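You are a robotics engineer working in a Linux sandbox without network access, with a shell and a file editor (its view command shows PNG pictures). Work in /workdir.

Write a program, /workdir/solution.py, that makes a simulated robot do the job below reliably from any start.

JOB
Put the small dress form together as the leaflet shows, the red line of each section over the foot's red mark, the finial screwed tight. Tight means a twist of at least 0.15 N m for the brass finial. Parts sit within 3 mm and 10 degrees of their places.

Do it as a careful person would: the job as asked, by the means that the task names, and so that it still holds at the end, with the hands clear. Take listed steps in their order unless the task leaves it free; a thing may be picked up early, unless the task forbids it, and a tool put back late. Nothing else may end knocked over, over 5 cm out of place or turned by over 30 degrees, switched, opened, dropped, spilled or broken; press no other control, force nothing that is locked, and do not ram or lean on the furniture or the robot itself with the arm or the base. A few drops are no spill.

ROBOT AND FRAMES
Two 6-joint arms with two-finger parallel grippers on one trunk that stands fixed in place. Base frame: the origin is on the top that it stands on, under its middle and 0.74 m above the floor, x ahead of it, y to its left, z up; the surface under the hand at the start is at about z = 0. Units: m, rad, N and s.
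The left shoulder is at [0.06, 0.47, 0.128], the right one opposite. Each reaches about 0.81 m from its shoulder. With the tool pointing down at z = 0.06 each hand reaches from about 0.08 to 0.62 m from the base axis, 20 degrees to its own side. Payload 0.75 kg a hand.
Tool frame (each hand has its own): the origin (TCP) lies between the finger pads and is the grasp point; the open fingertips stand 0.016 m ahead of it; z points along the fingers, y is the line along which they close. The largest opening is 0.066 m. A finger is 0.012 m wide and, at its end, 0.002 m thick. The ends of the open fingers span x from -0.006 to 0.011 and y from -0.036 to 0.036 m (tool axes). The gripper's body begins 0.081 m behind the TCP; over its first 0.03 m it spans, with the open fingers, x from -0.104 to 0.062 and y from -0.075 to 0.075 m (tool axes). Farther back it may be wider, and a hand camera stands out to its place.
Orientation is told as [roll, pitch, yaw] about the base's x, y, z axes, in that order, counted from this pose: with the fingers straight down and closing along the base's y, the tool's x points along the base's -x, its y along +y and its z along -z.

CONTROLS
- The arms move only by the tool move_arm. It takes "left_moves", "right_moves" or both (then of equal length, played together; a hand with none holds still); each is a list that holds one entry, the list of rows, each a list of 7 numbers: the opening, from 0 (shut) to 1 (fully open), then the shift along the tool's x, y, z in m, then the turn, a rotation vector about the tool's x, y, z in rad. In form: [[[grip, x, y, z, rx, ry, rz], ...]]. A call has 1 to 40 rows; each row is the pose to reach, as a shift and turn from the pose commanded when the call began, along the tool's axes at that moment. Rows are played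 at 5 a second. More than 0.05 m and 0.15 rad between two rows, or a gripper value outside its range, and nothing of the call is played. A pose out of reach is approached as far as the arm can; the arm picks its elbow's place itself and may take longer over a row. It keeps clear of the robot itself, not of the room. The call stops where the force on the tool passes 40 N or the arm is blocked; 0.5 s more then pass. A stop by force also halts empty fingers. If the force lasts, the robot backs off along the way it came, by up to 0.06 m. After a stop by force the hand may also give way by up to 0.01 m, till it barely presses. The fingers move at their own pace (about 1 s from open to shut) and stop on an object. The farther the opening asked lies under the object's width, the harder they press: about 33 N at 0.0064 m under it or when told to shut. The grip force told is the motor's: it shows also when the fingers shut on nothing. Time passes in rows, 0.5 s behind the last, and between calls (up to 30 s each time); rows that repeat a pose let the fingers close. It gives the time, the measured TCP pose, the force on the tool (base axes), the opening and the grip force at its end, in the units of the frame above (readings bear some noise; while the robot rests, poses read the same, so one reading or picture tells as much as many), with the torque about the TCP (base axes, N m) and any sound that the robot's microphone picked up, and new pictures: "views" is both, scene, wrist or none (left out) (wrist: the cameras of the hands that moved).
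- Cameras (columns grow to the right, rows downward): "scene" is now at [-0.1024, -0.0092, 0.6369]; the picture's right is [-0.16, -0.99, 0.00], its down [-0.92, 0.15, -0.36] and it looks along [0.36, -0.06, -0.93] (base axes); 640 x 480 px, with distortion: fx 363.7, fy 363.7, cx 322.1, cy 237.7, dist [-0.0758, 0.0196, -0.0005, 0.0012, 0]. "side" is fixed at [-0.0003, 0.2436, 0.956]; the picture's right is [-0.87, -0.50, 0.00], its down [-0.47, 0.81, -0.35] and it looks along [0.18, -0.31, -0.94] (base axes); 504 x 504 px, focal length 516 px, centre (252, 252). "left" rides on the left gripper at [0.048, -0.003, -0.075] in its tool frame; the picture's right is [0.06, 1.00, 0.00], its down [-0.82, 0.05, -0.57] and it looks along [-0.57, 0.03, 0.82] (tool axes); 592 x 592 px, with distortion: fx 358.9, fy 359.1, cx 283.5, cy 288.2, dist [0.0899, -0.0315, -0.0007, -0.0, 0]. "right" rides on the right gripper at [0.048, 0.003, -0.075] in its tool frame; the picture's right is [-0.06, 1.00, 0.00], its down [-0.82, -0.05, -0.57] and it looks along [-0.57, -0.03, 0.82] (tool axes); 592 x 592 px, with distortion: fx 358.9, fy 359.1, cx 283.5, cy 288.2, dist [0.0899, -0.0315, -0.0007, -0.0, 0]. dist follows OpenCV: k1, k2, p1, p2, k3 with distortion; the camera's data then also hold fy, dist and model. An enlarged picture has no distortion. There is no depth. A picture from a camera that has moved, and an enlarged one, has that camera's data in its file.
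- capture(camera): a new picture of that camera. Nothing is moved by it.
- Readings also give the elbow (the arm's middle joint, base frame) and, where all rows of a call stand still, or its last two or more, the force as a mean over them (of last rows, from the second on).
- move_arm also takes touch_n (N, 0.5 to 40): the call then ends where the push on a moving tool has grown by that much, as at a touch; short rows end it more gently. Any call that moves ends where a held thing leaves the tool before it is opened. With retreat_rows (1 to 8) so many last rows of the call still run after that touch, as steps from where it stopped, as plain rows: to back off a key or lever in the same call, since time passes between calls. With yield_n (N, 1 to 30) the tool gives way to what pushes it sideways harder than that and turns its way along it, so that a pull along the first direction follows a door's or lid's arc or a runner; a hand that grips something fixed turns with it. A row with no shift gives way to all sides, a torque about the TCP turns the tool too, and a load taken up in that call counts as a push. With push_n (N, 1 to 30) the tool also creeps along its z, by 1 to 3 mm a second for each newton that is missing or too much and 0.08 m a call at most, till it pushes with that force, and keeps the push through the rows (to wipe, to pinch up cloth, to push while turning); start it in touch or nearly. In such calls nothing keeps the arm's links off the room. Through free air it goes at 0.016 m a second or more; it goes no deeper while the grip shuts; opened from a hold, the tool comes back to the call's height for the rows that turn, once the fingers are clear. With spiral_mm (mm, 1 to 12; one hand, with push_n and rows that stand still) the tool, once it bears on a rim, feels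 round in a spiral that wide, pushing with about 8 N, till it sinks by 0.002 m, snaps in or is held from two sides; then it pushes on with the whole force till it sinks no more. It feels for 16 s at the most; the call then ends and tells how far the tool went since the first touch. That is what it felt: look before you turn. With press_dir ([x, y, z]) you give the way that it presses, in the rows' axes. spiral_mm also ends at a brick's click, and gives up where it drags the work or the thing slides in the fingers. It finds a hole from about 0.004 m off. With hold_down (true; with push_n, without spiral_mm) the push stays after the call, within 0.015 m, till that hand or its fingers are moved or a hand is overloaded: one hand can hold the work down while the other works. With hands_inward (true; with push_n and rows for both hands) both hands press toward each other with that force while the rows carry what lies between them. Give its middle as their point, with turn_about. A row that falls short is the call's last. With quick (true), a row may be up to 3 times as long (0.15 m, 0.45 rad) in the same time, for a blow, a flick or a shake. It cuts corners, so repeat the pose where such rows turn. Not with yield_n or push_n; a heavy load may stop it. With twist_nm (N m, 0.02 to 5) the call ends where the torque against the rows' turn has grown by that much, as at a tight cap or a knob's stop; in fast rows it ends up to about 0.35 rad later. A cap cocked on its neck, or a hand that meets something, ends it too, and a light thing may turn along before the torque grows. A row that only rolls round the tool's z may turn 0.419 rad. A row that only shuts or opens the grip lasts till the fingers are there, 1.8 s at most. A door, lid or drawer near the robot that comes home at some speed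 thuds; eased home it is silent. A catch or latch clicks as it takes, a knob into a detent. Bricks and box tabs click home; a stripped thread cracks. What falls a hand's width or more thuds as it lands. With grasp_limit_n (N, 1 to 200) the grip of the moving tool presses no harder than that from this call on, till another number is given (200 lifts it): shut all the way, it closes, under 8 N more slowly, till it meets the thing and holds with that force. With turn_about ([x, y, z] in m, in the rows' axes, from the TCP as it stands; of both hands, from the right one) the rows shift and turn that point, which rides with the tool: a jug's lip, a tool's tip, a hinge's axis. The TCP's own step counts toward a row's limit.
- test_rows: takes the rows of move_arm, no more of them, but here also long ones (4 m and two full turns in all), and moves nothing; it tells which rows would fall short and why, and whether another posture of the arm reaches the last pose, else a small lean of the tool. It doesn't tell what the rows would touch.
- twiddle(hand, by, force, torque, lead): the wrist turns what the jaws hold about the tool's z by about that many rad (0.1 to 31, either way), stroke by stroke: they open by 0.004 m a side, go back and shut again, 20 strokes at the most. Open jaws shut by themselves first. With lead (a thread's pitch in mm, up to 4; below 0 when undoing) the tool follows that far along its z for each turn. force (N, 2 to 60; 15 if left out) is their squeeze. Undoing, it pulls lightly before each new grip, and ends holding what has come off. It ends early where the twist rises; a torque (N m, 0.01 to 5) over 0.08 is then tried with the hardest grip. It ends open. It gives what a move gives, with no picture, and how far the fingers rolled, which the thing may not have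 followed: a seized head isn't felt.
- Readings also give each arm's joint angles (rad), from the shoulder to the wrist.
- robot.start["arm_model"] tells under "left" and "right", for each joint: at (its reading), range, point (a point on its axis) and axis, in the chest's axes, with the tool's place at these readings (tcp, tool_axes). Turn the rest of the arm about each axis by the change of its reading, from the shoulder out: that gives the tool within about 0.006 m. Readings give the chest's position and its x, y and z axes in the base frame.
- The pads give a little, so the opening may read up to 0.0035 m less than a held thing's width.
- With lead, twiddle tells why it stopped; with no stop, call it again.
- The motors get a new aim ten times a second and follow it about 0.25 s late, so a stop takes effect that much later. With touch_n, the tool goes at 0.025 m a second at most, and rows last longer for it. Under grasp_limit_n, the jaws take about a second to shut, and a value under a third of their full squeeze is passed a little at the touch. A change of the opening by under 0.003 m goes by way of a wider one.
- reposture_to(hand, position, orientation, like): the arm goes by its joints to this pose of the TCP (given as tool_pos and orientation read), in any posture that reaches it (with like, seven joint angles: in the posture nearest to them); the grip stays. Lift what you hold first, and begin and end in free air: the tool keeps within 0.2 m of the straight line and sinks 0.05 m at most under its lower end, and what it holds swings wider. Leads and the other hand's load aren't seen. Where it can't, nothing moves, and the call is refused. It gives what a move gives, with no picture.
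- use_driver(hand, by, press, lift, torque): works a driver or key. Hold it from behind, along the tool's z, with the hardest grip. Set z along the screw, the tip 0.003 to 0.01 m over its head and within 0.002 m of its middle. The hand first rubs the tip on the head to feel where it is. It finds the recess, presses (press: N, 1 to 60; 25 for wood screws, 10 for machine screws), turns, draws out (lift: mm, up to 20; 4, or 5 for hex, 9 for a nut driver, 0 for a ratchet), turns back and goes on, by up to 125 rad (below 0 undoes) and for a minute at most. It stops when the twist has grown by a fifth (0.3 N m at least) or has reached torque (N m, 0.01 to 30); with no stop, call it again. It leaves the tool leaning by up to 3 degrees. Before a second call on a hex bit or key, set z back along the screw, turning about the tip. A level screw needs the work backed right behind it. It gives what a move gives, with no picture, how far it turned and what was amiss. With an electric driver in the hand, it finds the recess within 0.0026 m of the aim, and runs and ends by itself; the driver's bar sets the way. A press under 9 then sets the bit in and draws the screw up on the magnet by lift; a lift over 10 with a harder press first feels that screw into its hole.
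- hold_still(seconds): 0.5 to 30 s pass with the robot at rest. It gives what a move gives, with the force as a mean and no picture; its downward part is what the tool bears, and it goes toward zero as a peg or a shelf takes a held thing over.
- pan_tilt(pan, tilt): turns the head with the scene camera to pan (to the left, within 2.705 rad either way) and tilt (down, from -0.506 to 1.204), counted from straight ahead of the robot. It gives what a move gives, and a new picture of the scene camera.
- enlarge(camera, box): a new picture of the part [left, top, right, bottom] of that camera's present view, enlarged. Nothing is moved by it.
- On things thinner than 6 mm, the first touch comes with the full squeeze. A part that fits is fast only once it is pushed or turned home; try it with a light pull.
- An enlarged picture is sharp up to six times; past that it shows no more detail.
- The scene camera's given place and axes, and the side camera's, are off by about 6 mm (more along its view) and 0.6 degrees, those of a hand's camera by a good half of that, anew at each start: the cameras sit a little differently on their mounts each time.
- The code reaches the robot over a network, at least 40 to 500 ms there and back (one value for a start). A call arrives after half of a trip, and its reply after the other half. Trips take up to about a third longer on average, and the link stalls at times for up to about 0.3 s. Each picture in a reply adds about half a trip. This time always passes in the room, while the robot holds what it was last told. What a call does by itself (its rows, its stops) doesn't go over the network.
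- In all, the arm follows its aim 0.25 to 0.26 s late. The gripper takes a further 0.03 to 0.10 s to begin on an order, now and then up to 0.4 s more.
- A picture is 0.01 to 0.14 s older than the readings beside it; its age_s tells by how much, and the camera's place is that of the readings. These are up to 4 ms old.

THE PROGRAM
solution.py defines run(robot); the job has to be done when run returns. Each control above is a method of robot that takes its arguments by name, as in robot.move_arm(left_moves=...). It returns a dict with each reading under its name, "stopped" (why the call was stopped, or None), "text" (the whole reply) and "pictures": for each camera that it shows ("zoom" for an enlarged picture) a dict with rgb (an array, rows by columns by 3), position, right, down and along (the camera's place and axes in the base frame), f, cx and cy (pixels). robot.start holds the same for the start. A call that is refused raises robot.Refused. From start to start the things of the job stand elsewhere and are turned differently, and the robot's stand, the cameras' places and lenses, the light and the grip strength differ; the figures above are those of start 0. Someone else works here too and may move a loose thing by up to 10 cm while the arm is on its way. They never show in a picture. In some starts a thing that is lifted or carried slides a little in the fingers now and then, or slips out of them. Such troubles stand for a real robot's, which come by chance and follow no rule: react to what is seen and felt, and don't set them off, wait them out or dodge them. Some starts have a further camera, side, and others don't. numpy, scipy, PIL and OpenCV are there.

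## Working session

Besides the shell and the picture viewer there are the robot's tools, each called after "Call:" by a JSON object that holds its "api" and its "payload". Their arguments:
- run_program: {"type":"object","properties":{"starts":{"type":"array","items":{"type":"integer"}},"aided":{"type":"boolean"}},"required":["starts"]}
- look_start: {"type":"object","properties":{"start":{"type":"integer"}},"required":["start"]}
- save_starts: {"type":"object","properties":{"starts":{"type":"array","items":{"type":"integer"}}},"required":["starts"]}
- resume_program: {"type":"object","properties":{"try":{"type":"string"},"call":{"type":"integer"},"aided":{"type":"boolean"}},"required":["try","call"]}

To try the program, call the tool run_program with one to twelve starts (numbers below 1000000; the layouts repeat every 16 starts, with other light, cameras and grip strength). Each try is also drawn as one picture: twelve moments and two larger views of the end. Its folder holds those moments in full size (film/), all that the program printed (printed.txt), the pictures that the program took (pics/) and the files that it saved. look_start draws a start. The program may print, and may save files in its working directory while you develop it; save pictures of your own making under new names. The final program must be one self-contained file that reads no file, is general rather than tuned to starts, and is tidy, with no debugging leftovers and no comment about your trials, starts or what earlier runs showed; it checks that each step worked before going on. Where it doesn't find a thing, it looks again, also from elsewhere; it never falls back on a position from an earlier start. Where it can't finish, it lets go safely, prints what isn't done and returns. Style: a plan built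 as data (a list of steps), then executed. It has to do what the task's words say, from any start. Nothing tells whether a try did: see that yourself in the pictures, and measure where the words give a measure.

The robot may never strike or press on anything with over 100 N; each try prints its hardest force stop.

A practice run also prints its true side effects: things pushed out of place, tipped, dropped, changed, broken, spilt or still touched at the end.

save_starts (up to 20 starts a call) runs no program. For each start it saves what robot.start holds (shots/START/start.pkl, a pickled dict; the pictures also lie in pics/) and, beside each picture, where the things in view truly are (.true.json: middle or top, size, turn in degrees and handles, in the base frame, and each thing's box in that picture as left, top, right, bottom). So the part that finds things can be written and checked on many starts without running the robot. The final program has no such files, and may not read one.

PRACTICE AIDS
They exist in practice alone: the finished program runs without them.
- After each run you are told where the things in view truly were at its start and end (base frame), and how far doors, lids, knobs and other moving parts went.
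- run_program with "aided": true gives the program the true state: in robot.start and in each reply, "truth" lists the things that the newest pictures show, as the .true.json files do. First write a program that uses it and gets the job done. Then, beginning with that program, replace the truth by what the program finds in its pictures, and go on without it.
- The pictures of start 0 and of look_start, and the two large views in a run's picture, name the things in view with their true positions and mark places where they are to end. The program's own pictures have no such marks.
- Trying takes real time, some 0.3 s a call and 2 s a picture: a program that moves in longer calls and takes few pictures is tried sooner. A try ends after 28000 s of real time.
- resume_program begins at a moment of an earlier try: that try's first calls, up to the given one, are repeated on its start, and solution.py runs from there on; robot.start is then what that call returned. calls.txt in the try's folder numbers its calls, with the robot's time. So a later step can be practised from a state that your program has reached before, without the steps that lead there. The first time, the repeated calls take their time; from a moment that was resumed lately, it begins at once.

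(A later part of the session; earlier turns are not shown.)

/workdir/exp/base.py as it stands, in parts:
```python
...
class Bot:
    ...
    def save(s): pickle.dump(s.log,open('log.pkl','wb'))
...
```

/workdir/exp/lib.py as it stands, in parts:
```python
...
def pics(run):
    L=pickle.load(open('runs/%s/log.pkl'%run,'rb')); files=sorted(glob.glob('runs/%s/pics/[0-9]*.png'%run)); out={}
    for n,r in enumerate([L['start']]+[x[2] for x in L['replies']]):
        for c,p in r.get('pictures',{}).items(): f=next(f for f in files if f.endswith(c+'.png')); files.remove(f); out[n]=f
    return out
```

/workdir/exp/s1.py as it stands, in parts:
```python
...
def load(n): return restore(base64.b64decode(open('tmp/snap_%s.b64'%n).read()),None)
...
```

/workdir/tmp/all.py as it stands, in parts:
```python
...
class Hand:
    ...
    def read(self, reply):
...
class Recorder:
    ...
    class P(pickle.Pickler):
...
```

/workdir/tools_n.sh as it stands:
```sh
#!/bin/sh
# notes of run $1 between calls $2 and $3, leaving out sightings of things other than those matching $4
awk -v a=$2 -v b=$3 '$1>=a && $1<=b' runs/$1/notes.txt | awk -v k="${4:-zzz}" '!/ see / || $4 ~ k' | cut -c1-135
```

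```bash
cd /workdir; grep -n "TROUBLE" runs/034_start102/notes.txt | cut -c1-120; n=$(grep -m1 "STOPPED" runs/034_start102/notes.txt | awk '{print $1}'); ./tools_n.sh 034_start102 $((n-32)) $((n+25)) 'waist|hip'
```

```text
296:113 TROUBLE the hip isn't where it was
487:215 TROUBLE the left hand was stopped in row 9 (left hand): the force on the tool passed its limit at 46 N (the read
764:367 TROUBLE the waist doesn't sit on its place
810:383 TROUBLE the waist can't be pushed to a better place
875:407 TROUBLE the waist isn't where it was
975:446 TROUBLE the waist isn't found
1039:467 TROUBLE the waist isn't where it was
1139:506 TROUBLE the waist isn't found
1203:527 TROUBLE the waist isn't where it was
1272:551 TROUBLE the waist isn't where it was
1340:575 TROUBLE the waist isn't where it was
1440:613 TROUBLE the waist isn't found
1503:634 TROUBLE the waist isn't where it was
183   move left 1 to (239 280 34) err (-0.4 0.1 0.9)(-0.1 -0.1 -0.1) F (-0 0 4)
183 LET_GO left 980s
184   grip left 66.0 -> 65.5
185   move left 1 to (215 266 81) err (-0.5 -0.3 -0.8)(0.1 0.2 -0.1) F (-0 -1 -1)
186    see hand waist True 0.82 n179 d1.9 (-0.1 0.0 -0.2)(-0.2 -0.0 0.2)
187   move left 1 to (330 469 278) err (0.7 -0.7 0.5)(-0.1 -0.2 0.1) F (0 -0 1)
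187 CHECK_TABLE 993s
189    see scene waist True 0.79 n79 d0.6 (0.1 -0.2 0.0)(0.0 -0.0 -0.1)
195    cand plate 0.82
196   find plate True (342 160 5) tilt 0
196  choose waist left angle 56 (1.7 -0.8 23.1) direct
196 PICK  waist  1015s
196 APPROACH  waist 1015s
197   grip left 65.7 -> 65.5
198   move left 1 to (280 303 62) err (-0.1 -0.4 0.2)(0.0 0.1 -0.2) F (1 0 0)
199    see hand waist True 0.88 n166 d0.7 (-0.6 0.3 0.1)(-0.0 0.1 0.1)
200   move left 1 to (241 280 32) err (-0.1 -0.3 0.9)(-0.1 -0.1 -0.1) F (-1 0 -1)
201   move left 1 to (240 281 30) err (-0.4 -0.1 -0.9)(0.2 0.2 0.2) F (-1 0 0)
202   move left 1 to (241 280 31) err (-0.1 -0.3 0.2)(0.1 0.2 0.1) F (-0 2 -0)
203   grip left 0.0 -> 45.7
204   move left 1 to (241 281 70) err (0.4 0.0 -0.7)(0.1 0.4 0.0) F (2 0 -2)
205    see hand waist True 0.91 n77 d1.9 (-0.1 -0.3 0.1)(0.0 -0.2 -0.8)
205 SLIDE_ON left waist 1041s
205 BRING_OVER left waist  1041s
207   move left 3 to (171 48 325) err (-0.8 -0.4 -0.5)(0.1 -0.1 -0.2) F (0 -1 0)
207 LINE_UP left waist 1059s
208    see hand waist True 0.90 n87 d1.1 (-0.1 -0.3 -3.4)(0.3 -2.4 -0.5)
210   move left 1 to (171 48 316) err (-0.5 -0.5 -0.9)(0.1 -0.1 -0.1) F (-0 2 -2)
210 LINE_UP left waist 1066s
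211    see hand waist True 0.92 n84 d1.1 (0.0 -0.1 -0.3)(0.3 0.2 -0.0)
212   move left 1 to (172 47 314) err (0.2 -0.3 1.0)(-0.1 0.0 0.0) F (0 -2 -0)
213   move left 1 to (172 48 290) err (0.4 0.8 0.6)(-0.0 -0.0 0.2) F (-0 -0 -0)
213 LINE_UP left waist 1077s
214    see hand waist True 0.90 n86 d1.1 (-0.0 -0.0 0.0)(0.1 -0.1 0.2)
214   height waist (-0.3 -0.3 132.9)(0.0 -0.1 0.4)
215 move_arm STOPPED stopped in row 9 (left hand): the force on the tool passed its limit at 46 N (the readings are from after the stop
215 TROUBLE the left hand was stopped in row 9 (left hand): the force on the tool passed its limit at 46 N (the readings are from after
215 RECOVER 1083s
215 LET_GO left 1083s
216   grip left 66.0 -> 65.5
217   move left 1 to (134 59 299) err (-0.7 -2.0 -3.5)(0.4 0.2 0.2) F (-1 0 -1)
218   move left 2 to (328 471 280) err (-1.7 1.3 2.6)(0.2 -0.2 0.3) F (0 0 1)
219 FIT waist 1099s
219 FIND_ON_BASE waist 1099s
220    see scene hip False 0.05 n133 d2.3 (-0.8 0.8 -0.0)(-0.1 -0.1 -0.1)
220 CHECK_TABLE 1103s
228    cand waist 0.79
229    front waist 23
229    see scene waist True 0.88 n225 d1.7 (0.0 -0.0 -0.0)(-0.0 0.0 -0.0)
229   find waist True (277 -126 34) tilt 89
230   move right 1 to (351 -156 138) err (1.5 -0.1 -1.0)(-0.2 -0.2 -0.2) F (1 1 0)
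231    cast (4.96 0.04 0.14)
231    see hand hip None 0.15 n32 d2.4 (0.1 -2.4 -0.4)(0.2 0.3 -0.7)
231    see hand waist True 0.85 n143 d1.2 (1.2 -0.3 -1.7)(0.0 0.5 -0.1)
232   move right 1 to (329 -470 278) err (-0.8 -0.2 0.7)(-0.3 -0.5 -0.1) F (1 -0 -1)
232 FETCH waist 1148s
232 BRING_WITHIN_REACH waist 1148s
232   awkward waist 0.05
232 STAND_UP waist 1149s
232 HELP_UP waist 1149s
232 SPIN waist  1149s
232 PUSH waist  1149s
232 CHOOSE_PUSH waist  1149s
232   push right (323.1 -128.8 28.9) (-0.6 0.3 -0.7) (-28.0 15.6 0.0)
233   grip right 0.0 -> 0.0
234   move right 1 to (359 -149 68) err (1.6 -1.5 0.5)(-0.2 -0.3 0.1) F (-2 -0 -0)
235    see hand waist True 0.96 n70 d0.7 (-0.2 -0.1 0.1)(-0.1 0.0 0.0)
236   move right 1 to (325 -129 30) err (1.6 0.1 1.0)(-0.0 -0.2 0.0) F (1 1 0)
237   move right 1 to (323 -129 29) err (-0.2 -0.0 -0.2)(0.2 0.0 -0.0) F (-2 -0 -0)
238   move right 1 to (287 -110 25) err (-0.6 -1.0 -4.2)(-0.2 0.3 0.0) F (2 1 -1)
239   move right 1 to (288 -110 26) err (-0.2 -0.5 -2.8)(-0.1 0.2 0.0) F (-0 -0 -1)
240   move right 1 to (317 -128 50) err (-0.3 -1.6 -4.6)(-0.2 0.5 0.0) F (0 0 -2)
```

View /workdir/runs/034_start102/film.png

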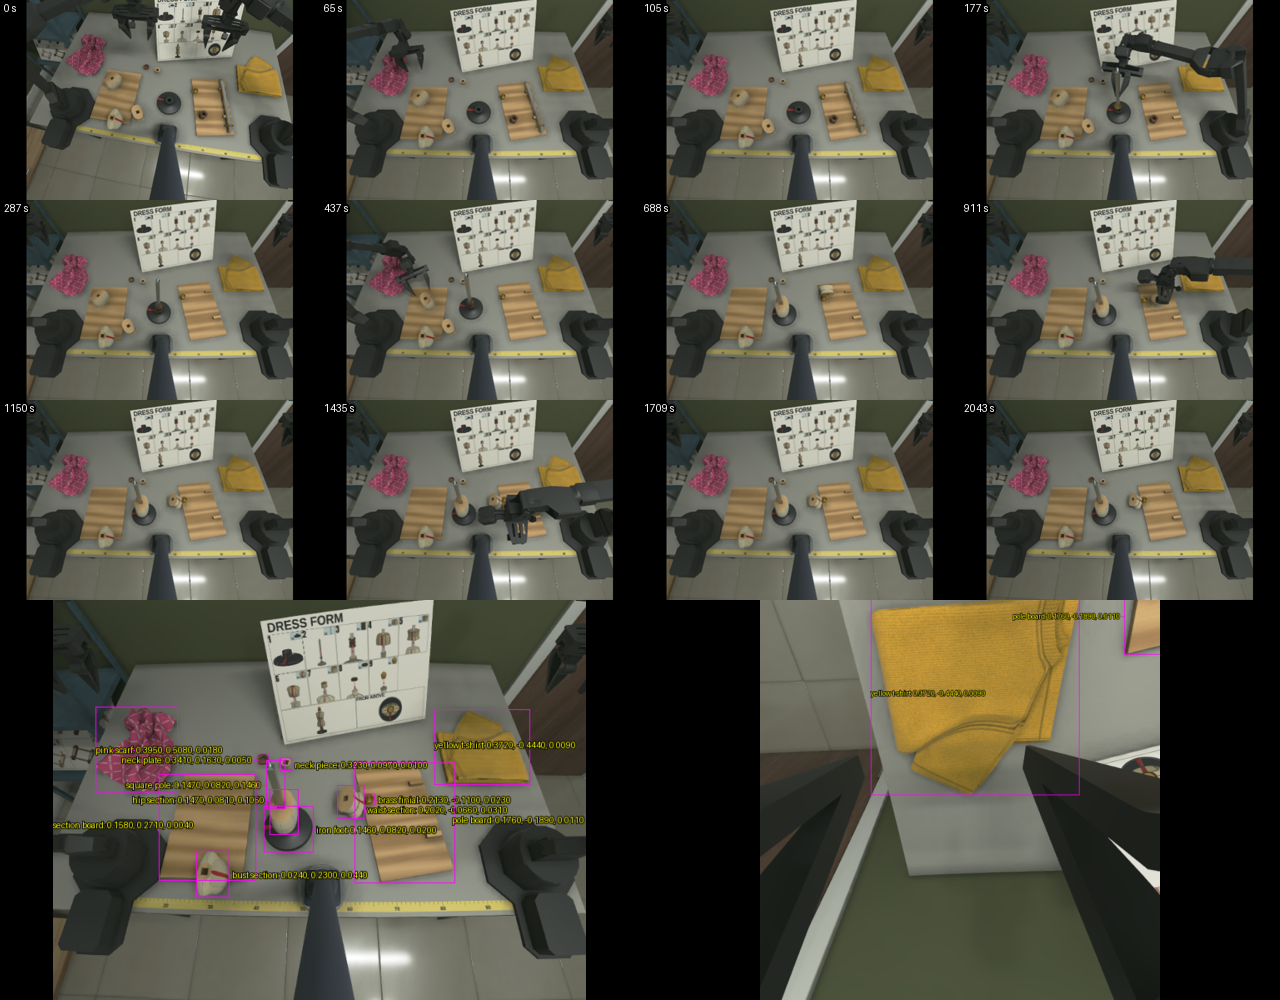

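```bash
cd /workdir; export LC_ALL=C OMP_NUM_THREADS=1; ./tools_n.sh 034_start102 140 221 'pole|foot|hip' | grep -v "pole board" | grep -v "move" | tail -75; cat > tmp/t1.py <<'E'
exec(open('exp/lib.py').read())
from PIL import Image
run='034_start102'; ims=[]
L=pickle.load(open('runs/%s/log.pkl'%run,'rb')); P=pics(run)
for n in (208,209,211,214,220):
    r=L['replies'][n-1][2]
    print(n,[(e['name'][:8],e['centre'],e['tilt'],e['yaw']) for e in r.get('truth',[]) if e['name'] in('square pole','waist section','iron foot')])
    ims.append(np.array(Image.open(P[n]).convert('RGB').resize((592,592))))
ims.append(ims[0]*0)
Image.fromarray(np.vstack([np.hstack(ims[i:i+3]) for i in (0,3)])).save('tmp/a.png')
E
python tmp/t1.py
```

```text
140    see hand hip True 0.90 n175 d1.1 (-0.6 -0.0 0.4)(-0.0 0.1 0.0)
140    see hand foot True 0.81 n83 d0.7 (-0.0 0.2 -0.5)(0.1 0.0 0.0)
142   grip left 0.0 -> 54.0
144    see hand hip True 0.78 n112 d1.9 first 0.72 (0.3 -0.4 0.4)(0.2 0.2 0.0)
144 SLIDE_ON left hip 808s
144 BRING_OVER left hip  808s
146 LINE_UP left hip 831s
147    see hand hip True 0.76 n115 d1.1 first 0.72 (-0.1 0.2 -0.2)(0.5 0.3 0.4)
148    see hand pole True 0.62 n61 d1.1 (0.3 0.5 -0.5)(-0.0 0.2 -0.0)
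148    see scene hip True 0.86 n26 d0.8 (1.0 -0.7 0.7)(-0.2 -0.7 -1.2)
149 LINE_UP left hip 839s
150    see hand hip True 0.79 n112 d1.1 first 0.76 (-0.1 0.1 -0.3)(-0.1 0.4 0.3)
151 LINE_UP left hip 846s
152    see hand hip True 0.79 n113 d1.1 first 0.74 (-0.1 -0.0 -0.2)(-0.1 0.5 -0.1)
152   height hip (-0.4 -0.1 182.8)(-0.4 0.5 -0.0)
153 LET_GO left pole 859s
154   grip left 66.0 -> 66.0
155 CHECK_SEAT left hip 863s
156    see hand hip True 0.83 n132 d2.3 (1.2 0.8 0.3)(-0.1 -0.2 -0.8)
158    see scene foot None 0.03 n141 d0.9 (0.2 0.3 0.0)(0.0 -0.0 -0.1)
158    see scene pole None 0.00 n118 d1.1 (-0.0 -0.0 -0.0)(0.0 0.0 -0.0)
158    see scene hip False 0.00 n211 d0.8 (-0.0 -0.0 -0.0)(0.0 -0.0 -0.0)
158   height hip (0.1 0.0 0.3)(-0.1 -0.2 -0.2)
158 FIT waist 889s
158 CHECK_TABLE 889s
160    see scene foot False 0.03 n87 d0.9 (0.2 -0.1 0.0)(0.0 0.0 -0.5)
166    see scene foot False 0.03 n171 d0.9 (0.1 0.3 0.0)(0.0 -0.0 -0.1)
166    see scene foot False 0.38 n280 d0.9 first 0.03 (19.3 68.7 0.0)(-0.0 -0.1 33.6)
166    cand plate 0.45
167   find plate False (342 160 4) tilt 0
167 FETCH waist 907s
167 BRING_WITHIN_REACH waist 907s
167   awkward waist 0.05
167 STAND_UP waist 907s
167  choose waist left angle -30 (-1.0 -0.8 23.7) (240 281 8)
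167 PICK  waist  915s
167 APPROACH  waist 915s
168   grip left 65.7 -> 66.0
170    see hand foot None 0.04 n27 d1.0 (0.6 0.2 -0.0)(-0.0 0.1 0.1)
176   grip left 0.0 -> 45.6
178 SET_DOWN left  958s
183 LET_GO left 980s
184   grip left 66.0 -> 65.5
187 CHECK_TABLE 993s
189    see scene foot False 0.01 n94 d0.9 (-0.3 -0.1 -0.0)(-0.0 0.0 0.7)
195    see scene foot False 0.02 n179 d0.9 (-0.1 0.1 -0.0)(-0.0 0.0 0.5)
195    see scene foot False 0.47 n293 d0.9 first 0.02 (-30.2 31.5 0.0)(0.0 -0.1 16.6)
195    cand plate 0.82
196   find plate True (342 160 5) tilt 0
196  choose waist left angle 56 (1.7 -0.8 23.1) direct
196 PICK  waist  1015s
196 APPROACH  waist 1015s
197   grip left 65.7 -> 65.5
199    see hand foot None 0.05 n20 d1.0 (-0.1 -0.0 0.0)(-0.0 -0.0 -0.0)
203   grip left 0.0 -> 45.7
205 SLIDE_ON left waist 1041s
205 BRING_OVER left waist  1041s
207 LINE_UP left waist 1059s
209    see hand pole None 0.32 n57 d1.1 (0.8 -2.6 0.6)(-0.6 0.9 1.8)
210 LINE_UP left waist 1066s
211    see hand pole True 0.47 n17 d1.1 (-0.2 -0.9 -0.0)(0.4 -0.0 0.0)
213 LINE_UP left waist 1077s
214    see hand pole None 0.44 n16 d1.5 (-0.9 -5.7 -0.1)(-1.8 0.3 0.2)
214   height waist (-0.3 -0.3 132.9)(0.0 -0.1 0.4)
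215 TROUBLE the left hand was stopped in row 9 (left hand): the force on the tool passed its limit at 46 N (the readings are from after
215 RECOVER 1083s
215 LET_GO left 1083s
216   grip left 66.0 -> 65.5
219 FIT waist 1099s
219 FIND_ON_BASE waist 1099s
220    see scene foot None 0.06 n62 d2.3 (5.9 -0.2 0.1)(0.0 0.0 -2.3)
220    see scene pole False 0.03 n183 d2.3 (2.6 -1.1 0.1)(0.1 0.5 0.3)
220    see scene hip False 0.05 n133 d2.3 (-0.8 0.8 -0.0)(-0.1 -0.1 -0.1)
220 CHECK_TABLE 1103s
208 [('iron foo', [0.145, 0.081, 0.02], 0, -177.0), ('square p', [0.145, 0.081, 0.146], 0, -87.0), ('waist se', [0.173, 0.048, 0.319], 3, 169.0)]
209 [('iron foo', [0.145, 0.081, 0.02], 0, -177.0), ('square p', [0.145, 0.081, 0.146], 0, -87.0), ('waist se', [0.173, 0.048, 0.319], 3, 169.0)]
211 [('iron foo', [0.145, 0.081, 0.02], 0, -177.0), ('square p', [0.145, 0.081, 0.146], 0, -87.0), ('waist se', [0.173, 0.049, 0.31], 1, 169.0)]
214 [('iron foo', [0.145, 0.081, 0.02], 0, -177.0), ('square p', [0.145, 0.081, 0.146], 0, -87.0), ('waist se', [0.174, 0.048, 0.284], 1, 170.0)]
220 [('iron foo', [0.145, 0.081, 0.02], 0, -177.0), ('square p', [0.145, 0.081, 0.146], 0, -87.0), ('waist se', [0.28, -0.123, 0.031], 89, 61.0)]
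```

View /workdir/tmp/a.png

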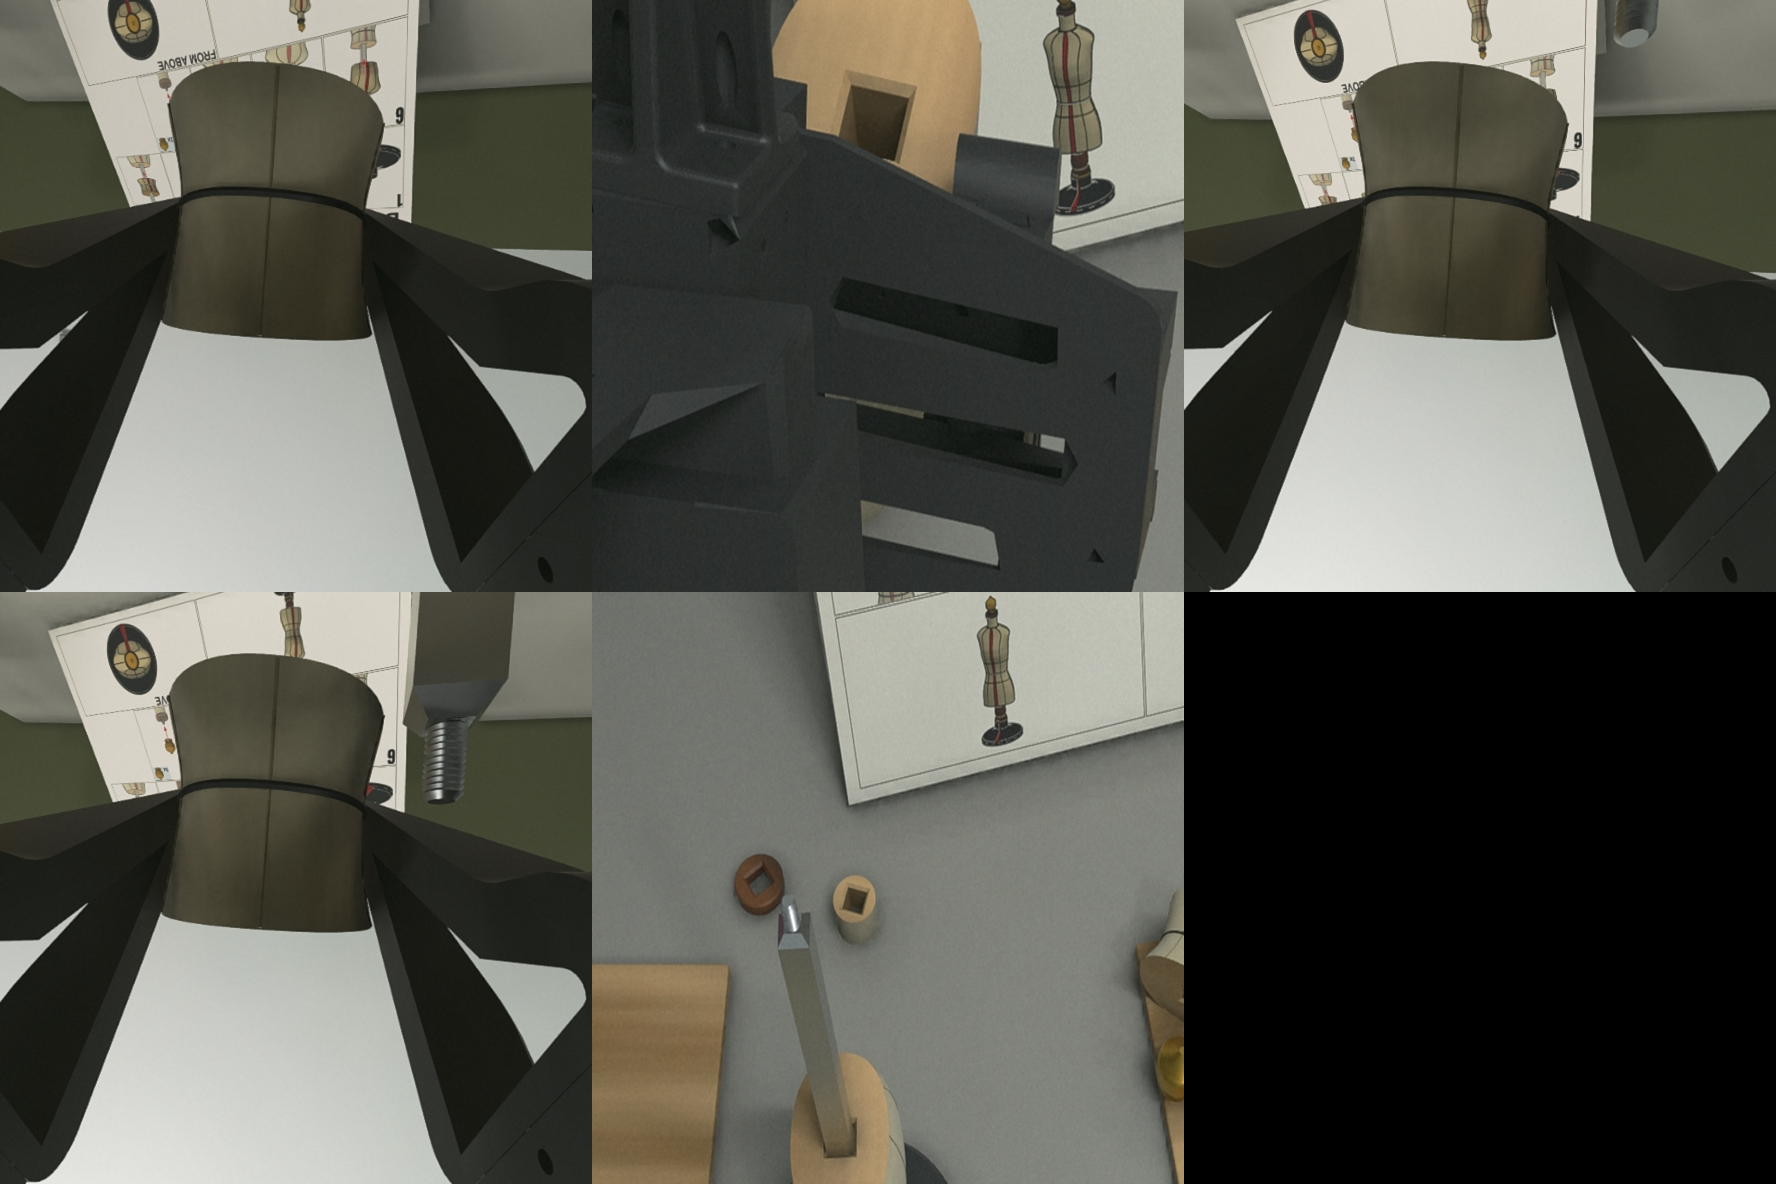

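```bash
cd /workdir; export LC_ALL=C OMP_NUM_THREADS=1; ./tools_n.sh 034_start102 150 159 'pole|foot|hip'; cat > tmp/t1.py <<'E'
exec(open('exp/lib.py').read())
from PIL import Image
run='034_start102'; ims=[]
L=pickle.load(open('runs/%s/log.pkl'%run,'rb')); P=pics(run)
for n in range(100,161):
    r=L['replies'][n-1][2]
    if r.get('truth'): print(n,[(e['name'][:8],e['centre'],e['tilt'],e['yaw']) for e in r.get('truth',[]) if e['name'] in('square pole','hip section','iron foot')])
for n in (152,156,158):
    ims.append(np.array(Image.open(P[n]).convert('RGB').resize((592,592))))
for n in (153,154,155,157): print(n,L['replies'][n-1][2]['text'][:700]); print(len(L['replies'][n-1][1]['left_moves'][0]))
Image.fromarray(np.hstack(ims)).save('tmp/a.png')
E
python tmp/t1.py; cat src/i_room.py; grep -n -A6 "^def pushed" src/*.py
```

```text
150    see hand hip True 0.79 n112 d1.1 first 0.76 (-0.1 0.1 -0.3)(-0.1 0.4 0.3)
151   move left 1 to (172 48 287) err (-0.4 -0.0 0.8)(-0.3 0.1 0.1) F (0 -2 1)
151 LINE_UP left hip 846s
152    see hand hip True 0.79 n113 d1.1 first 0.74 (-0.1 -0.0 -0.2)(-0.1 0.5 -0.1)
152   height hip (-0.4 -0.1 182.8)(-0.4 0.5 -0.0)
153   move left 1 to (171 46 105) err (1.1 -0.1 1.4)(-0.1 0.1 0.3) F (-1 -1 1)
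153 LET_GO left pole 859s
154   grip left 66.0 -> 66.0
155   move left 1 to (140 54 124) err (1.2 1.2 -3.3)(0.5 -0.1 0.1) F (0 -0 -1)
155 CHECK_SEAT left hip 863s
156    see hand hip True 0.83 n132 d2.3 (1.2 0.8 0.3)(-0.1 -0.2 -0.8)
157   move left 2 to (331 470 279) err (0.7 0.2 0.9)(0.0 -0.2 -0.2) F (1 1 -0)
158    see scene foot None 0.03 n141 d0.9 (0.2 0.3 0.0)(0.0 -0.0 -0.1)
158    see scene pole None 0.00 n118 d1.1 (-0.0 -0.0 -0.0)(0.0 0.0 -0.0)
158    see scene hip False 0.00 n211 d0.8 (-0.0 -0.0 -0.0)(0.0 -0.0 -0.0)
158   height hip (0.1 0.0 0.3)(-0.1 -0.2 -0.2)
158 FIT waist 889s
158 CHECK_TABLE 889s
100 [('iron foo', [0.155, 0.012, 0.02], 0, 168.0), ('square p', [0.155, 0.012, 0.146], 0, -99.0), ('hip sect', [0.215, 0.297, 0.033], 0, 150.0)]
101 [('iron foo', [0.155, 0.012, 0.02], 0, 168.0), ('square p', [0.155, 0.012, 0.146], 0, -99.0), ('hip sect', [0.215, 0.297, 0.033], 0, 150.0)]
102 [('iron foo', [0.155, 0.012, 0.02], 0, 168.0), ('square p', [0.155, 0.012, 0.146], 0, -99.0), ('hip sect', [0.215, 0.297, 0.033], 0, 150.0)]
103 [('iron foo', [0.155, 0.012, 0.02], 0, 168.0), ('square p', [0.155, 0.012, 0.146], 0, -99.0), ('hip sect', [0.215, 0.297, 0.033], 0, 150.0)]
104 [('iron foo', [0.174, 0.047, 0.02], 0, 167.0), ('square p', [0.174, 0.047, 0.146], 0, -102.0), ('hip sect', [0.215, 0.297, 0.033], 0, 150.0)]
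105 [('iron foo', [0.176, 0.05, 0.02], 0, 167.0), ('square p', [0.175, 0.049, 0.146], 0, -103.0), ('hip sect', [0.215, 0.297, 0.033], 0, 150.0)]
106 [('iron foo', [0.176, 0.05, 0.02], 0, 167.0), ('square p', [0.175, 0.049, 0.146], 0, -103.0), ('hip sect', [0.215, 0.297, 0.033], 0, 150.0)]
107 [('iron foo', [0.176, 0.05, 0.02], 0, 167.0), ('square p', [0.175, 0.049, 0.146], 0, -103.0), ('hip sect', [0.215, 0.297, 0.033], 0, 150.0)]
108 [('iron foo', [0.176, 0.05, 0.02], 0, 167.0), ('square p', [0.175, 0.049, 0.146], 0, -103.0), ('hip sect', [0.215, 0.297, 0.033], 0, 150.0)]
109 [('iron foo', [0.176, 0.05, 0.02], 0, 167.0), ('square p', [0.175, 0.049, 0.146], 0, -103.0), ('hip sect', [0.215, 0.297, 0.033], 0, 150.0)]
110 [('iron foo', [0.176, 0.05, 0.02], 0, 167.0), ('square p', [0.175, 0.049, 0.146], 0, -103.0), ('hip sect', [0.215, 0.297, 0.033], 0, 150.0)]
111 [('iron foo', [0.176, 0.05, 0.02], 0, 167.0), ('square p', [0.175, 0.049, 0.146], 0, -103.0), ('hip sect', [0.215, 0.297, 0.033], 0, 150.0)]
112 [('iron foo', [0.176, 0.05, 0.02], 0, 167.0), ('square p', [0.175, 0.049, 0.146], 0, -103.0), ('hip sect', [0.164, 0.293, 0.033], 0, 156.0)]
113 [('iron foo', [0.176, 0.05, 0.02], 0, 167.0), ('square p', [0.175, 0.049, 0.146], 0, -103.0), ('hip sect', [0.164, 0.293, 0.033], 0, 156.0)]
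114 [('iron foo', [0.176, 0.05, 0.02], 0, 167.0), ('square p', [0.175, 0.049, 0.146], 0, -103.0), ('hip sect', [0.164, 0.293, 0.033], 0, 156.0)]
115 [('iron foo', [0.176, 0.05, 0.02], 0, 167.0), ('square p', [0.175, 0.049, 0.146], 0, -103.0), ('hip sect', [0.164, 0.293, 0.033], 0, 156.0)]
116 [('iron foo', [0.176, 0.05, 0.02], 0, 167.0), ('square p', [0.175, 0.049, 0.146], 0, -103.0), ('hip sect', [0.164, 0.293, 0.033], 0, 156.0)]
117 [('iron foo', [0.176, 0.05, 0.02], 0, 167.0), ('square p', [0.175, 0.049, 0.146], 0, -103.0), ('hip sect', [0.164, 0.293, 0.033], 0, 156.0)]
118 [('iron foo', [0.176, 0.05, 0.02], 0, 167.0), ('square p', [0.175, 0.049, 0.146], 0, -103.0), ('hip sect', [0.164, 0.293, 0.033], 0, 156.0)]
119 [('iron foo', [0.176, 0.05, 0.02], 0, 167.0), ('square p', [0.175, 0.049, 0.146], 0, -103.0), ('hip sect', [0.164, 0.293, 0.033], 0, 156.0)]
120 [('iron foo', [0.176, 0.05, 0.02], 0, 167.0), ('square p', [0.175, 0.049, 0.146], 0, -103.0), ('hip sect', [0.164, 0.293, 0.033], 0, 156.0)]
121 [('iron foo', [0.176, 0.05, 0.02], 0, 167.0), ('square p', [0.175, 0.049, 0.146], 0, -103.0), ('hip sect', [0.164, 0.293, 0.033], 0, 156.0)]
122 [('iron foo', [0.176, 0.05, 0.02], 0, 167.0), ('square p', [0.175, 0.049, 0.146], 0, -103.0), ('hip sect', [0.164, 0.293, 0.033], 0, 156.0)]
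123 [('iron foo', [0.176, 0.05, 0.02], 0, 167.0), ('square p', [0.175, 0.049, 0.146], 0, -103.0), ('hip sect', [0.164, 0.293, 0.033], 0, 156.0)]
124 [('iron foo', [0.176, 0.05, 0.02], 0, 167.0), ('square p', [0.175, 0.049, 0.146], 0, -103.0), ('hip sect', [0.164, 0.293, 0.033], 0, 156.0)]
125 [('iron foo', [0.176, 0.05, 0.02], 0, 167.0), ('square p', [0.175, 0.049, 0.146], 0, -103.0), ('hip sect', [0.164, 0.293, 0.073], 0, 156.0)]
126 [('iron foo', [0.176, 0.05, 0.02], 0, 167.0), ('square p', [0.175, 0.049, 0.146], 0, -103.0), ('hip sect', [0.164, 0.293, 0.073], 0, 156.0)]
127 [('iron foo', [0.176, 0.05, 0.02], 0, 167.0), ('square p', [0.175, 0.049, 0.146], 0, -103.0), ('hip sect', [0.183, 0.276, 0.073], 0, -78.0)]
128 [('iron foo', [0.176, 0.05, 0.02], 0, 167.0), ('square p', [0.175, 0.049, 0.146], 0, -103.0), ('hip sect', [0.201, 0.261, 0.06], 5, 30.0)]
129 [('iron foo', [0.176, 0.05, 0.02], 0, 167.0), ('square p', [0.175, 0.049, 0.146], 0, -103.0), ('hip sect', [0.201, 0.261, 0.06], 5, 30.0)]
130 [('iron foo', [0.176, 0.05, 0.02], 0, 167.0), ('square p', [0.175, 0.049, 0.146], 0, -103.0), ('hip sect', [0.199, 0.263, 0.038], 0, 30.0)]
131 [('iron foo', [0.176, 0.05, 0.02], 0, 167.0), ('square p', [0.175, 0.049, 0.146], 0, -103.0), ('hip sect', [0.2, 0.261, 0.033], 0, 30.0)]
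132 [('iron foo', [0.176, 0.05, 0.02], 0, 167.0), ('square p', [0.175, 0.049, 0.146], 0, -103.0), ('hip sect', [0.2, 0.261, 0.033], 0, 30.0)]
133 [('iron foo', [0.176, 0.05, 0.02], 0, 167.0), ('square p', [0.175, 0.049, 0.146], 0, -103.0), ('hip sect', [0.2, 0.261, 0.033], 0, 30.0)]
134 [('iron foo', [0.176, 0.05, 0.02], 0, 167.0), ('square p', [0.175, 0.049, 0.146], 0, -103.0), ('hip sect', [0.2, 0.261, 0.033], 0, 30.0)]
135 [('iron foo', [0.176, 0.05, 0.02], 0, 167.0), ('square p', [0.175, 0.049, 0.146], 0, -103.0), ('hip sect', [0.2, 0.261, 0.033], 0, 30.0)]
136 [('iron foo', [0.176, 0.05, 0.02], 0, 167.0), ('square p', [0.175, 0.049, 0.146], 0, -103.0), ('hip sect', [0.2, 0.261, 0.033], 0, 30.0)]
137 [('iron foo', [0.176, 0.05, 0.02], 0, 167.0), ('square p', [0.175, 0.049, 0.146], 0, -103.0), ('hip sect', [0.2, 0.261, 0.033], 0, 30.0)]
138 [('iron foo', [0.176, 0.05, 0.02], 0, 167.0), ('square p', [0.175, 0.049, 0.146], 0, -103.0), ('hip sect', [0.2, 0.261, 0.033], 0, 30.0)]
139 [('iron foo', [0.176, 0.05, 0.02], 0, 167.0), ('square p', [0.175, 0.049, 0.146], 0, -103.0), ('hip sect', [0.2, 0.261, 0.033], 0, 30.0)]
140 [('iron foo', [0.176, 0.05, 0.02], 0, 167.0), ('square p', [0.175, 0.049, 0.146], 0, -103.0), ('hip sect', [0.2, 0.261, 0.033], 0, 30.0)]
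141 [('iron foo', [0.176, 0.05, 0.02], 0, 167.0), ('square p', [0.175, 0.049, 0.146], 0, -103.0), ('hip sect', [0.2, 0.261, 0.033], 0, 30.0)]
142 [('iron foo', [0.176, 0.05, 0.02], 0, 167.0), ('square p', [0.175, 0.049, 0.146], 0, -103.0), ('hip sect', [0.2, 0.261, 0.033], 0, 30.0)]
143 [('iron foo', [0.176, 0.05, 0.02], 0, 167.0), ('square p', [0.175, 0.049, 0.146], 0, -103.0), ('hip sect', [0.2, 0.261, 0.072], 0, 30.0)]
144 [('iron foo', [0.176, 0.05, 0.02], 0, 167.0), ('square p', [0.175, 0.049, 0.146], 0, -103.0), ('hip sect', [0.2, 0.261, 0.072], 0, 30.0)]
145 [('iron foo', [0.176, 0.05, 0.02], 0, 167.0), ('square p', [0.175, 0.049, 0.146], 0, -103.0), ('hip sect', [0.307, 0.137, 0.239], 64, 144.0)]
146 [('iron foo', [0.176, 0.05, 0.02], 0, 167.0), ('square p', [0.175, 0.049, 0.146], 0, -103.0), ('hip sect', [0.174, 0.047, 0.329], 0, 168.0)]
147 [('iron foo', [0.176, 0.05, 0.02], 0, 167.0), ('square p', [0.175, 0.049, 0.146], 0, -103.0), ('hip sect', [0.174, 0.047, 0.329], 0, 168.0)]
148 [('iron foo', [0.176, 0.05, 0.02], 0, 167.0), ('square p', [0.175, 0.049, 0.146], 0, -103.0), ('hip sect', [0.174, 0.047, 0.329], 0, 168.0)]
149 [('iron foo', [0.176, 0.05, 0.02], 0, 167.0), ('square p', [0.175, 0.049, 0.146], 0, -103.0), ('hip sect', [0.176, 0.048, 0.313], 1, 169.0)]
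150 [('iron foo', [0.176, 0.05, 0.02], 0, 167.0), ('square p', [0.175, 0.049, 0.146], 0, -103.0), ('hip sect', [0.176, 0.048, 0.313], 1, 169.0)]
151 [('iron foo', [0.176, 0.05, 0.02], 0, 167.0), ('square p', [0.175, 0.049, 0.146], 0, -103.0), ('hip sect', [0.175, 0.048, 0.287], 0, 169.0)]
152 [('iron foo', [0.176, 0.05, 0.02], 0, 167.0), ('square p', [0.175, 0.049, 0.146], 0, -103.0), ('hip sect', [0.175, 0.048, 0.287], 0, 169.0)]
153 [('iron foo', [0.176, 0.05, 0.02], 0, 167.0), ('square p', [0.174, 0.048, 0.147], 1, -103.0), ('hip sect', [0.174, 0.047, 0.106], 0, 169.0)]
154 [('iron foo', [0.176, 0.05, 0.02], 0, 167.0), ('square p', [0.175, 0.05, 0.146], 0, -103.0), ('hip sect', [0.175, 0.048, 0.105], 0, 169.0)]
155 [('iron foo', [0.176, 0.05, 0.02], 0, 167.0), ('square p', [0.175, 0.05, 0.146], 0, -103.0), ('hip sect', [0.175, 0.048, 0.105], 0, 169.0)]
156 [('iron foo', [0.176, 0.05, 0.02], 0, 167.0), ('square p', [0.175, 0.05, 0.146], 0, -103.0), ('hip sect', [0.175, 0.048, 0.105], 0, 169.0)]
157 [('iron foo', [0.194, 0.118, 0.02], 0, 124.0), ('square p', [0.194, 0.117, 0.146], 0, -146.0), ('hip sect', [0.193, 0.117, 0.105], 0, 124.0)]
158 [('iron foo', [0.194, 0.118, 0.02], 0, 124.0), ('square p', [0.194, 0.117, 0.146], 0, -146.0), ('hip sect', [0.193, 0.117, 0.105], 0, 124.0)]
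159 [('iron foo', [0.194, 0.118, 0.02], 0, 124.0), ('square p', [0.194, 0.117, 0.146], 0, -146.0), ('hip sect', [0.193, 0.117, 0.105], 0, 124.0)]
160 [('iron foo', [0.194, 0.118, 0.02], 0, 124.0), ('square p', [0.194, 0.117, 0.146], 0, -146.0), ('hip sect', [0.193, 0.117, 0.105], 0, 124.0)]
153 clock: 476.3
left_tool_pos: [0.1743, 0.0469, 0.1046]
left_orientation: [0.019, -0.997, -0.202]
left_ft_force: [-0.7, -0.7, 1.0]
left_torque: [0.05, -0.05, 0.08]
left_grip_width: 0.054
left_finger_force: 32.4
left_joint angles: [1.7, 0.337, 0.0, 1.871, -1.115, 1.204, 2.094]
left_elbow: [0.0399, 0.3162, 0.3922]
right_tool_pos: [0.3324, -0.4716, 0.2769]
right_orientation: [-0.068, -0.014, -0.002]
right_ft_force: [0.0, 0.6, 0.3]
right_torque: [-0.03, 0.0, -0.01]
right_grip_width: 0.066
right_finger_force: 0.2
right_joint angles: [0.045, -0.284, 0.0, 1.709, -0.068, 1.707, 0.037]
right_elbow: [0.0331, -0.4708, 0.4331]
left joints allow a turn about the tool's z of: [2.094, -0.873]
chest position: 
26
154 clock: 477.8
left_tool_pos: [0.1743, 0.047, 0.1044]
left_orientation: [0.019, -0.997, -0.201]
left_ft_force: [-0.6, 1.0, 0.1]
left_mean force: [0.23, -0.01, 0.22]
left_torque: [-0.03, -0.01, -0.06]
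left_grip_width: 0.066
left_finger_force: 0.2
left_joint angles: [1.7, 0.337, 0.0, 1.871, -1.114, 1.204, 2.094]
left_elbow: [0.0399, 0.3162, 0.3922]
right_tool_pos: [0.3324, -0.4716, 0.2769]
right_orientation: [-0.068, -0.014, -0.002]
right_ft_force: [0.3, -0.1, 0.4]
right_mean force: [0.1, 0.05, -0.12]
right_torque: [0.03, -0.02, 0.0]
right_grip_width: 0.066
right_finger_force: 0.1
right_joint angles: [0.045, -0.284, 0.0, 1.709, -0.068, 1.707, 0.037]
right_elbow: [0.0331, -0.4708, 0.4331]
left jo
3
155 clock: 480.6
left_tool_pos: [0.1429, 0.0541, 0.1234]
left_orientation: [0.033, -0.998, -0.211]
left_ft_force: [0.0, -0.1, -0.7]
left_torque: [0.0, 0.0, -0.01]
left_grip_width: 0.066
left_finger_force: 0.1
left_joint angles: [1.782, 0.3, 0.0, 1.854, -1.061, 1.297, 2.072]
left_elbow: [0.0299, 0.327, 0.3971]
right_tool_pos: [0.3324, -0.4716, 0.2769]
right_orientation: [-0.068, -0.014, -0.002]
right_ft_force: [-0.6, 0.4, -0.5]
right_torque: [0.03, 0.03, -0.01]
right_grip_width: 0.066
right_finger_force: 0.0
right_joint angles: [0.045, -0.284, 0.0, 1.709, -0.068, 1.707, 0.037]
right_elbow: [0.0331, -0.4708, 0.4331]
left joints allow a turn about the tool's z of: [1.745, -0.873]
chest position: [-
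10
157 clock: 495.0
left_tool_pos: [0.3288, 0.4726, 0.2774]
left_orientation: [0.014, 0.004, 0.011]
left_ft_force: [0.6, 1.2, -0.5]
left_torque: [0.0, -0.04, 0.02]
left_grip_width: 0.066
left_finger_force: 0.2
left_joint angles: [0.002, -0.284, 0.0, 1.707, -0.014, 1.724, 0.009]
left_elbow: [0.033, 0.4702, 0.4329]
right_tool_pos: [0.3324, -0.4716, 0.2769]
right_orientation: [-0.068, -0.014, -0.002]
right_ft_force: [-0.1, -0.3, -0.7]
right_torque: [0.01, 0.01, 0.07]
right_grip_width: 0.066
right_finger_force: 0.0
right_joint angles: [0.045, -0.284, 0.0, 1.709, -0.068, 1.707, 0.037]
right_elbow: [0.0331, -0.4708, 0.4331]
left joints allow a turn about the tool's z of: [2.967, -2.967]
chest position: [
38


# ---------------------------------------------------------------- keeping clear

LEVERS = np.array([0.45, 0.45, 0.4, 0.15, 0.22, 0.12])  # about how far each joint moves the hand, in m a rad


def strain(q):
    """A cost that grows as joints near their ends or the arm nears a singular posture."""
    if q is None:
        return np.inf
    return np.sum(np.exp((LOWEST - q) / 0.2) + np.exp((q - HIGHEST) / 0.1))


class Room:
    """All that one hand has to keep off. Poses, by name, may stand in for those of things; None leaves one out."""
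    FAR = 38 * MM

    def __init__(self, cell, hand, **poses):
        self.hand, self.cell = hand, cell
        other, = (other for other in cell.hands if other is not hand)
        solids = [(t.shape, poses.get(t.name, t.T)) for t in cell.obstacles() if t is not hand.held]
        solids += cell.fixtures() + [piece[:2] for piece in other.pieces(other.q, other.width)]
        clouds = [apply(T, shape.cloud) for shape, T in solids if T is not None]
        self.tree = cKDTree(np.vstack(clouds + [cell.clutter]), balanced_tree=False, compact_nodes=False)

    def distance(self, X, margin):
        return self.tree.query(X, distance_upper_bound=self.FAR + margin)[0].min() - margin

    def height(self, X):
        X = X[X[:, 2] < 2 * self.FAR]
        return (X[:, 2] - self.cell.floor(X, 2 * MM)).min(initial=np.inf)

    def gap(self, q, opening, load=None, grasping=False, needed=-np.inf):
        """How much more than they must the arm and its load keep off everything, or any value under what is needed."""
        pieces = self.hand.pieces(q, opening)
        if load:
            pieces.append((load.shape, self.hand.shoulder.T @ tool_pose(q) @ load.local, 2 * MM))
        gap, clouds = self.FAR, []
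        for shape, T, margin in reversed(pieces):
            X = apply(T, shape.sample(1500))
            if grasping and shape in FINGERS.values():
                gap = min(gap, 2 * self.distance(X, margin) if self.height(X) > 0.7 * MM else -1.0)
            else:
                gap = min(gap, self.distance(X, margin), self.height(X) - margin)
            if gap < needed:
                return gap
            clouds.append(X)
        barred = self.barred(q, np.vstack(clouds[-6:-3])[::2])
        return min(gap, -barred) if barred > 0 else gap

    def barred(self, q, X):
        """How deep points of the hand, where the readings put them, lie in the space that the robot keeps it out of."""
        hand = self.hand
        links = [hand.base @ T for T in link_poses(q - hand.linkage.error(q))]
        X = apply(links[3] @ inverse(hand.shoulder.T @ tool_pose(q)), X)
        own = [(shape, links[link], margin) for link, shape, margin in BODY[:2]]
        own += [(PEDESTAL, hand.base, 4 * MM), (MAST, np.eye(4), 4 * MM)]
        return max(solid.depth(apply(inverse(T), X)).max() + margin
                   for shape, T, margin in own for solid in shape.solids)

    def gap_along(self, A, B, opening):
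        line = self.hand.line(A, B, 18 * MM + apart(A, B) / 20)
        gap = -1.0 if line is None else self.FAR
        for q in [] if line is None else line:
            if gap > 0:
                gap = min(gap, self.gap(q, opening, grasping=True, needed=0))
        return gap

    def standoff(self, T, opening):
        """The gap that is kept on the way between the tool's pose and the best place to come from, and that place."""
        back = unit(np.cross(T[:3, 1], UP))
        back *= np.sign(back @ (T[:3, 0] * 0.1 - T[:3, 2]))
        best = (-1.0, T)
        for rank, way in enumerate([-T[:3, 2] * 55 * MM, UP * 60 * MM, back * 50 * MM + UP * 8 * MM]):
            if best[0] < 5 * MM:
                gap = self.gap_along(T, shifted(T, way), opening) * 0.7 ** rank
                best = max(best, (gap, shifted(T, way)), key=lambda option: option[0])
        return best

    def route(self, goal, opening, load, margin):
        """Lines of joint angles to the goal that keep the margin, or at need half of it, except near their ends."""
        hand, random, share = self.hand, self.cell.random, 1.0
        ends = [(q, self.gap(q, opening, load) - 2 * MM) for q in (hand.q, goal)]

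        def free(q):
            needed = min(margin, *(gap + 0.12 * norm((q - end) * LEVERS) for end, gap in ends))
            needed = min(needed, share * needed)
            return self.gap(q, opening, load, needed=needed) > needed

        def steps(a, b):
            return np.linspace(a, b, int(norm((a - b) * LEVERS) / (6 * MM + share * margin / 2)) + 2)[1:]

        def grow(tree, target):
            """Extends the nearest branch toward the target while that is free, and returns it."""
            branch = tree[norm(([branch[-1] for branch in tree] - target) * LEVERS).argmin()]
            for q in itertools.takewhile(free, steps(branch[-1], target)):
                branch = [*branch, q]
                tree.append(branch)
            return branch

        trees, beacons = ([[hand.q]], [[goal]]), np.array([hand.q, goal, hand.joints(hand.rest)])
        for trial in range(500):
            side, spread = trial % 2, min(0.004 * trial, 0.12) * random.random() / LEVERS
            around = (random.dirichlet([1, 1, 0.6]) @ beacons if random.random() < 0.4
                      else trees[side][random.integers(len(trees[side]))][-1])
            one = grow(trees[side], np.clip(around + random.normal(0, spread), LOWEST + 0.1, HIGHEST - 0.1)
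                       if trial else goal)
            other = grow(trees[1 - side], one[-1])
            if np.allclose(one[-1], other[-1]):
                way, lines = (one + other[-2::-1])[::1 - 2 * side], []
                while len(way) > 1:
                    last = next(k for k in range(len(way) - 1, 0, -1)
                                if k == 1 or all(map(free, random.permutation(steps(way[0], way[k])))))
                    lines, way = [*lines, np.linspace(way[0], way[last], 25)], way[last:]
                return lines
            share = max(0.5, share - 0.002)
        raise Trouble(f"the {hand.side} hand has no free way")
src/f_find.py:62:def pushed(thing):
src/f_find.py-63-    """The upset of a flat thing that someone has pushed over the table."""
src/f_find.py-64-    return np.array([35, 35, 0.1]) * MM, np.array([0.1, 0.1, 12]) * DEG, pose(None, thing.middle)
src/f_find.py-65-
src/f_find.py-66-
src/f_find.py-67-def patches(view, thing, T):
src/f_find.py-68-    """Pixels just inside the thing's outline, which should show its colours, and just outside, which shouldn't."""
```

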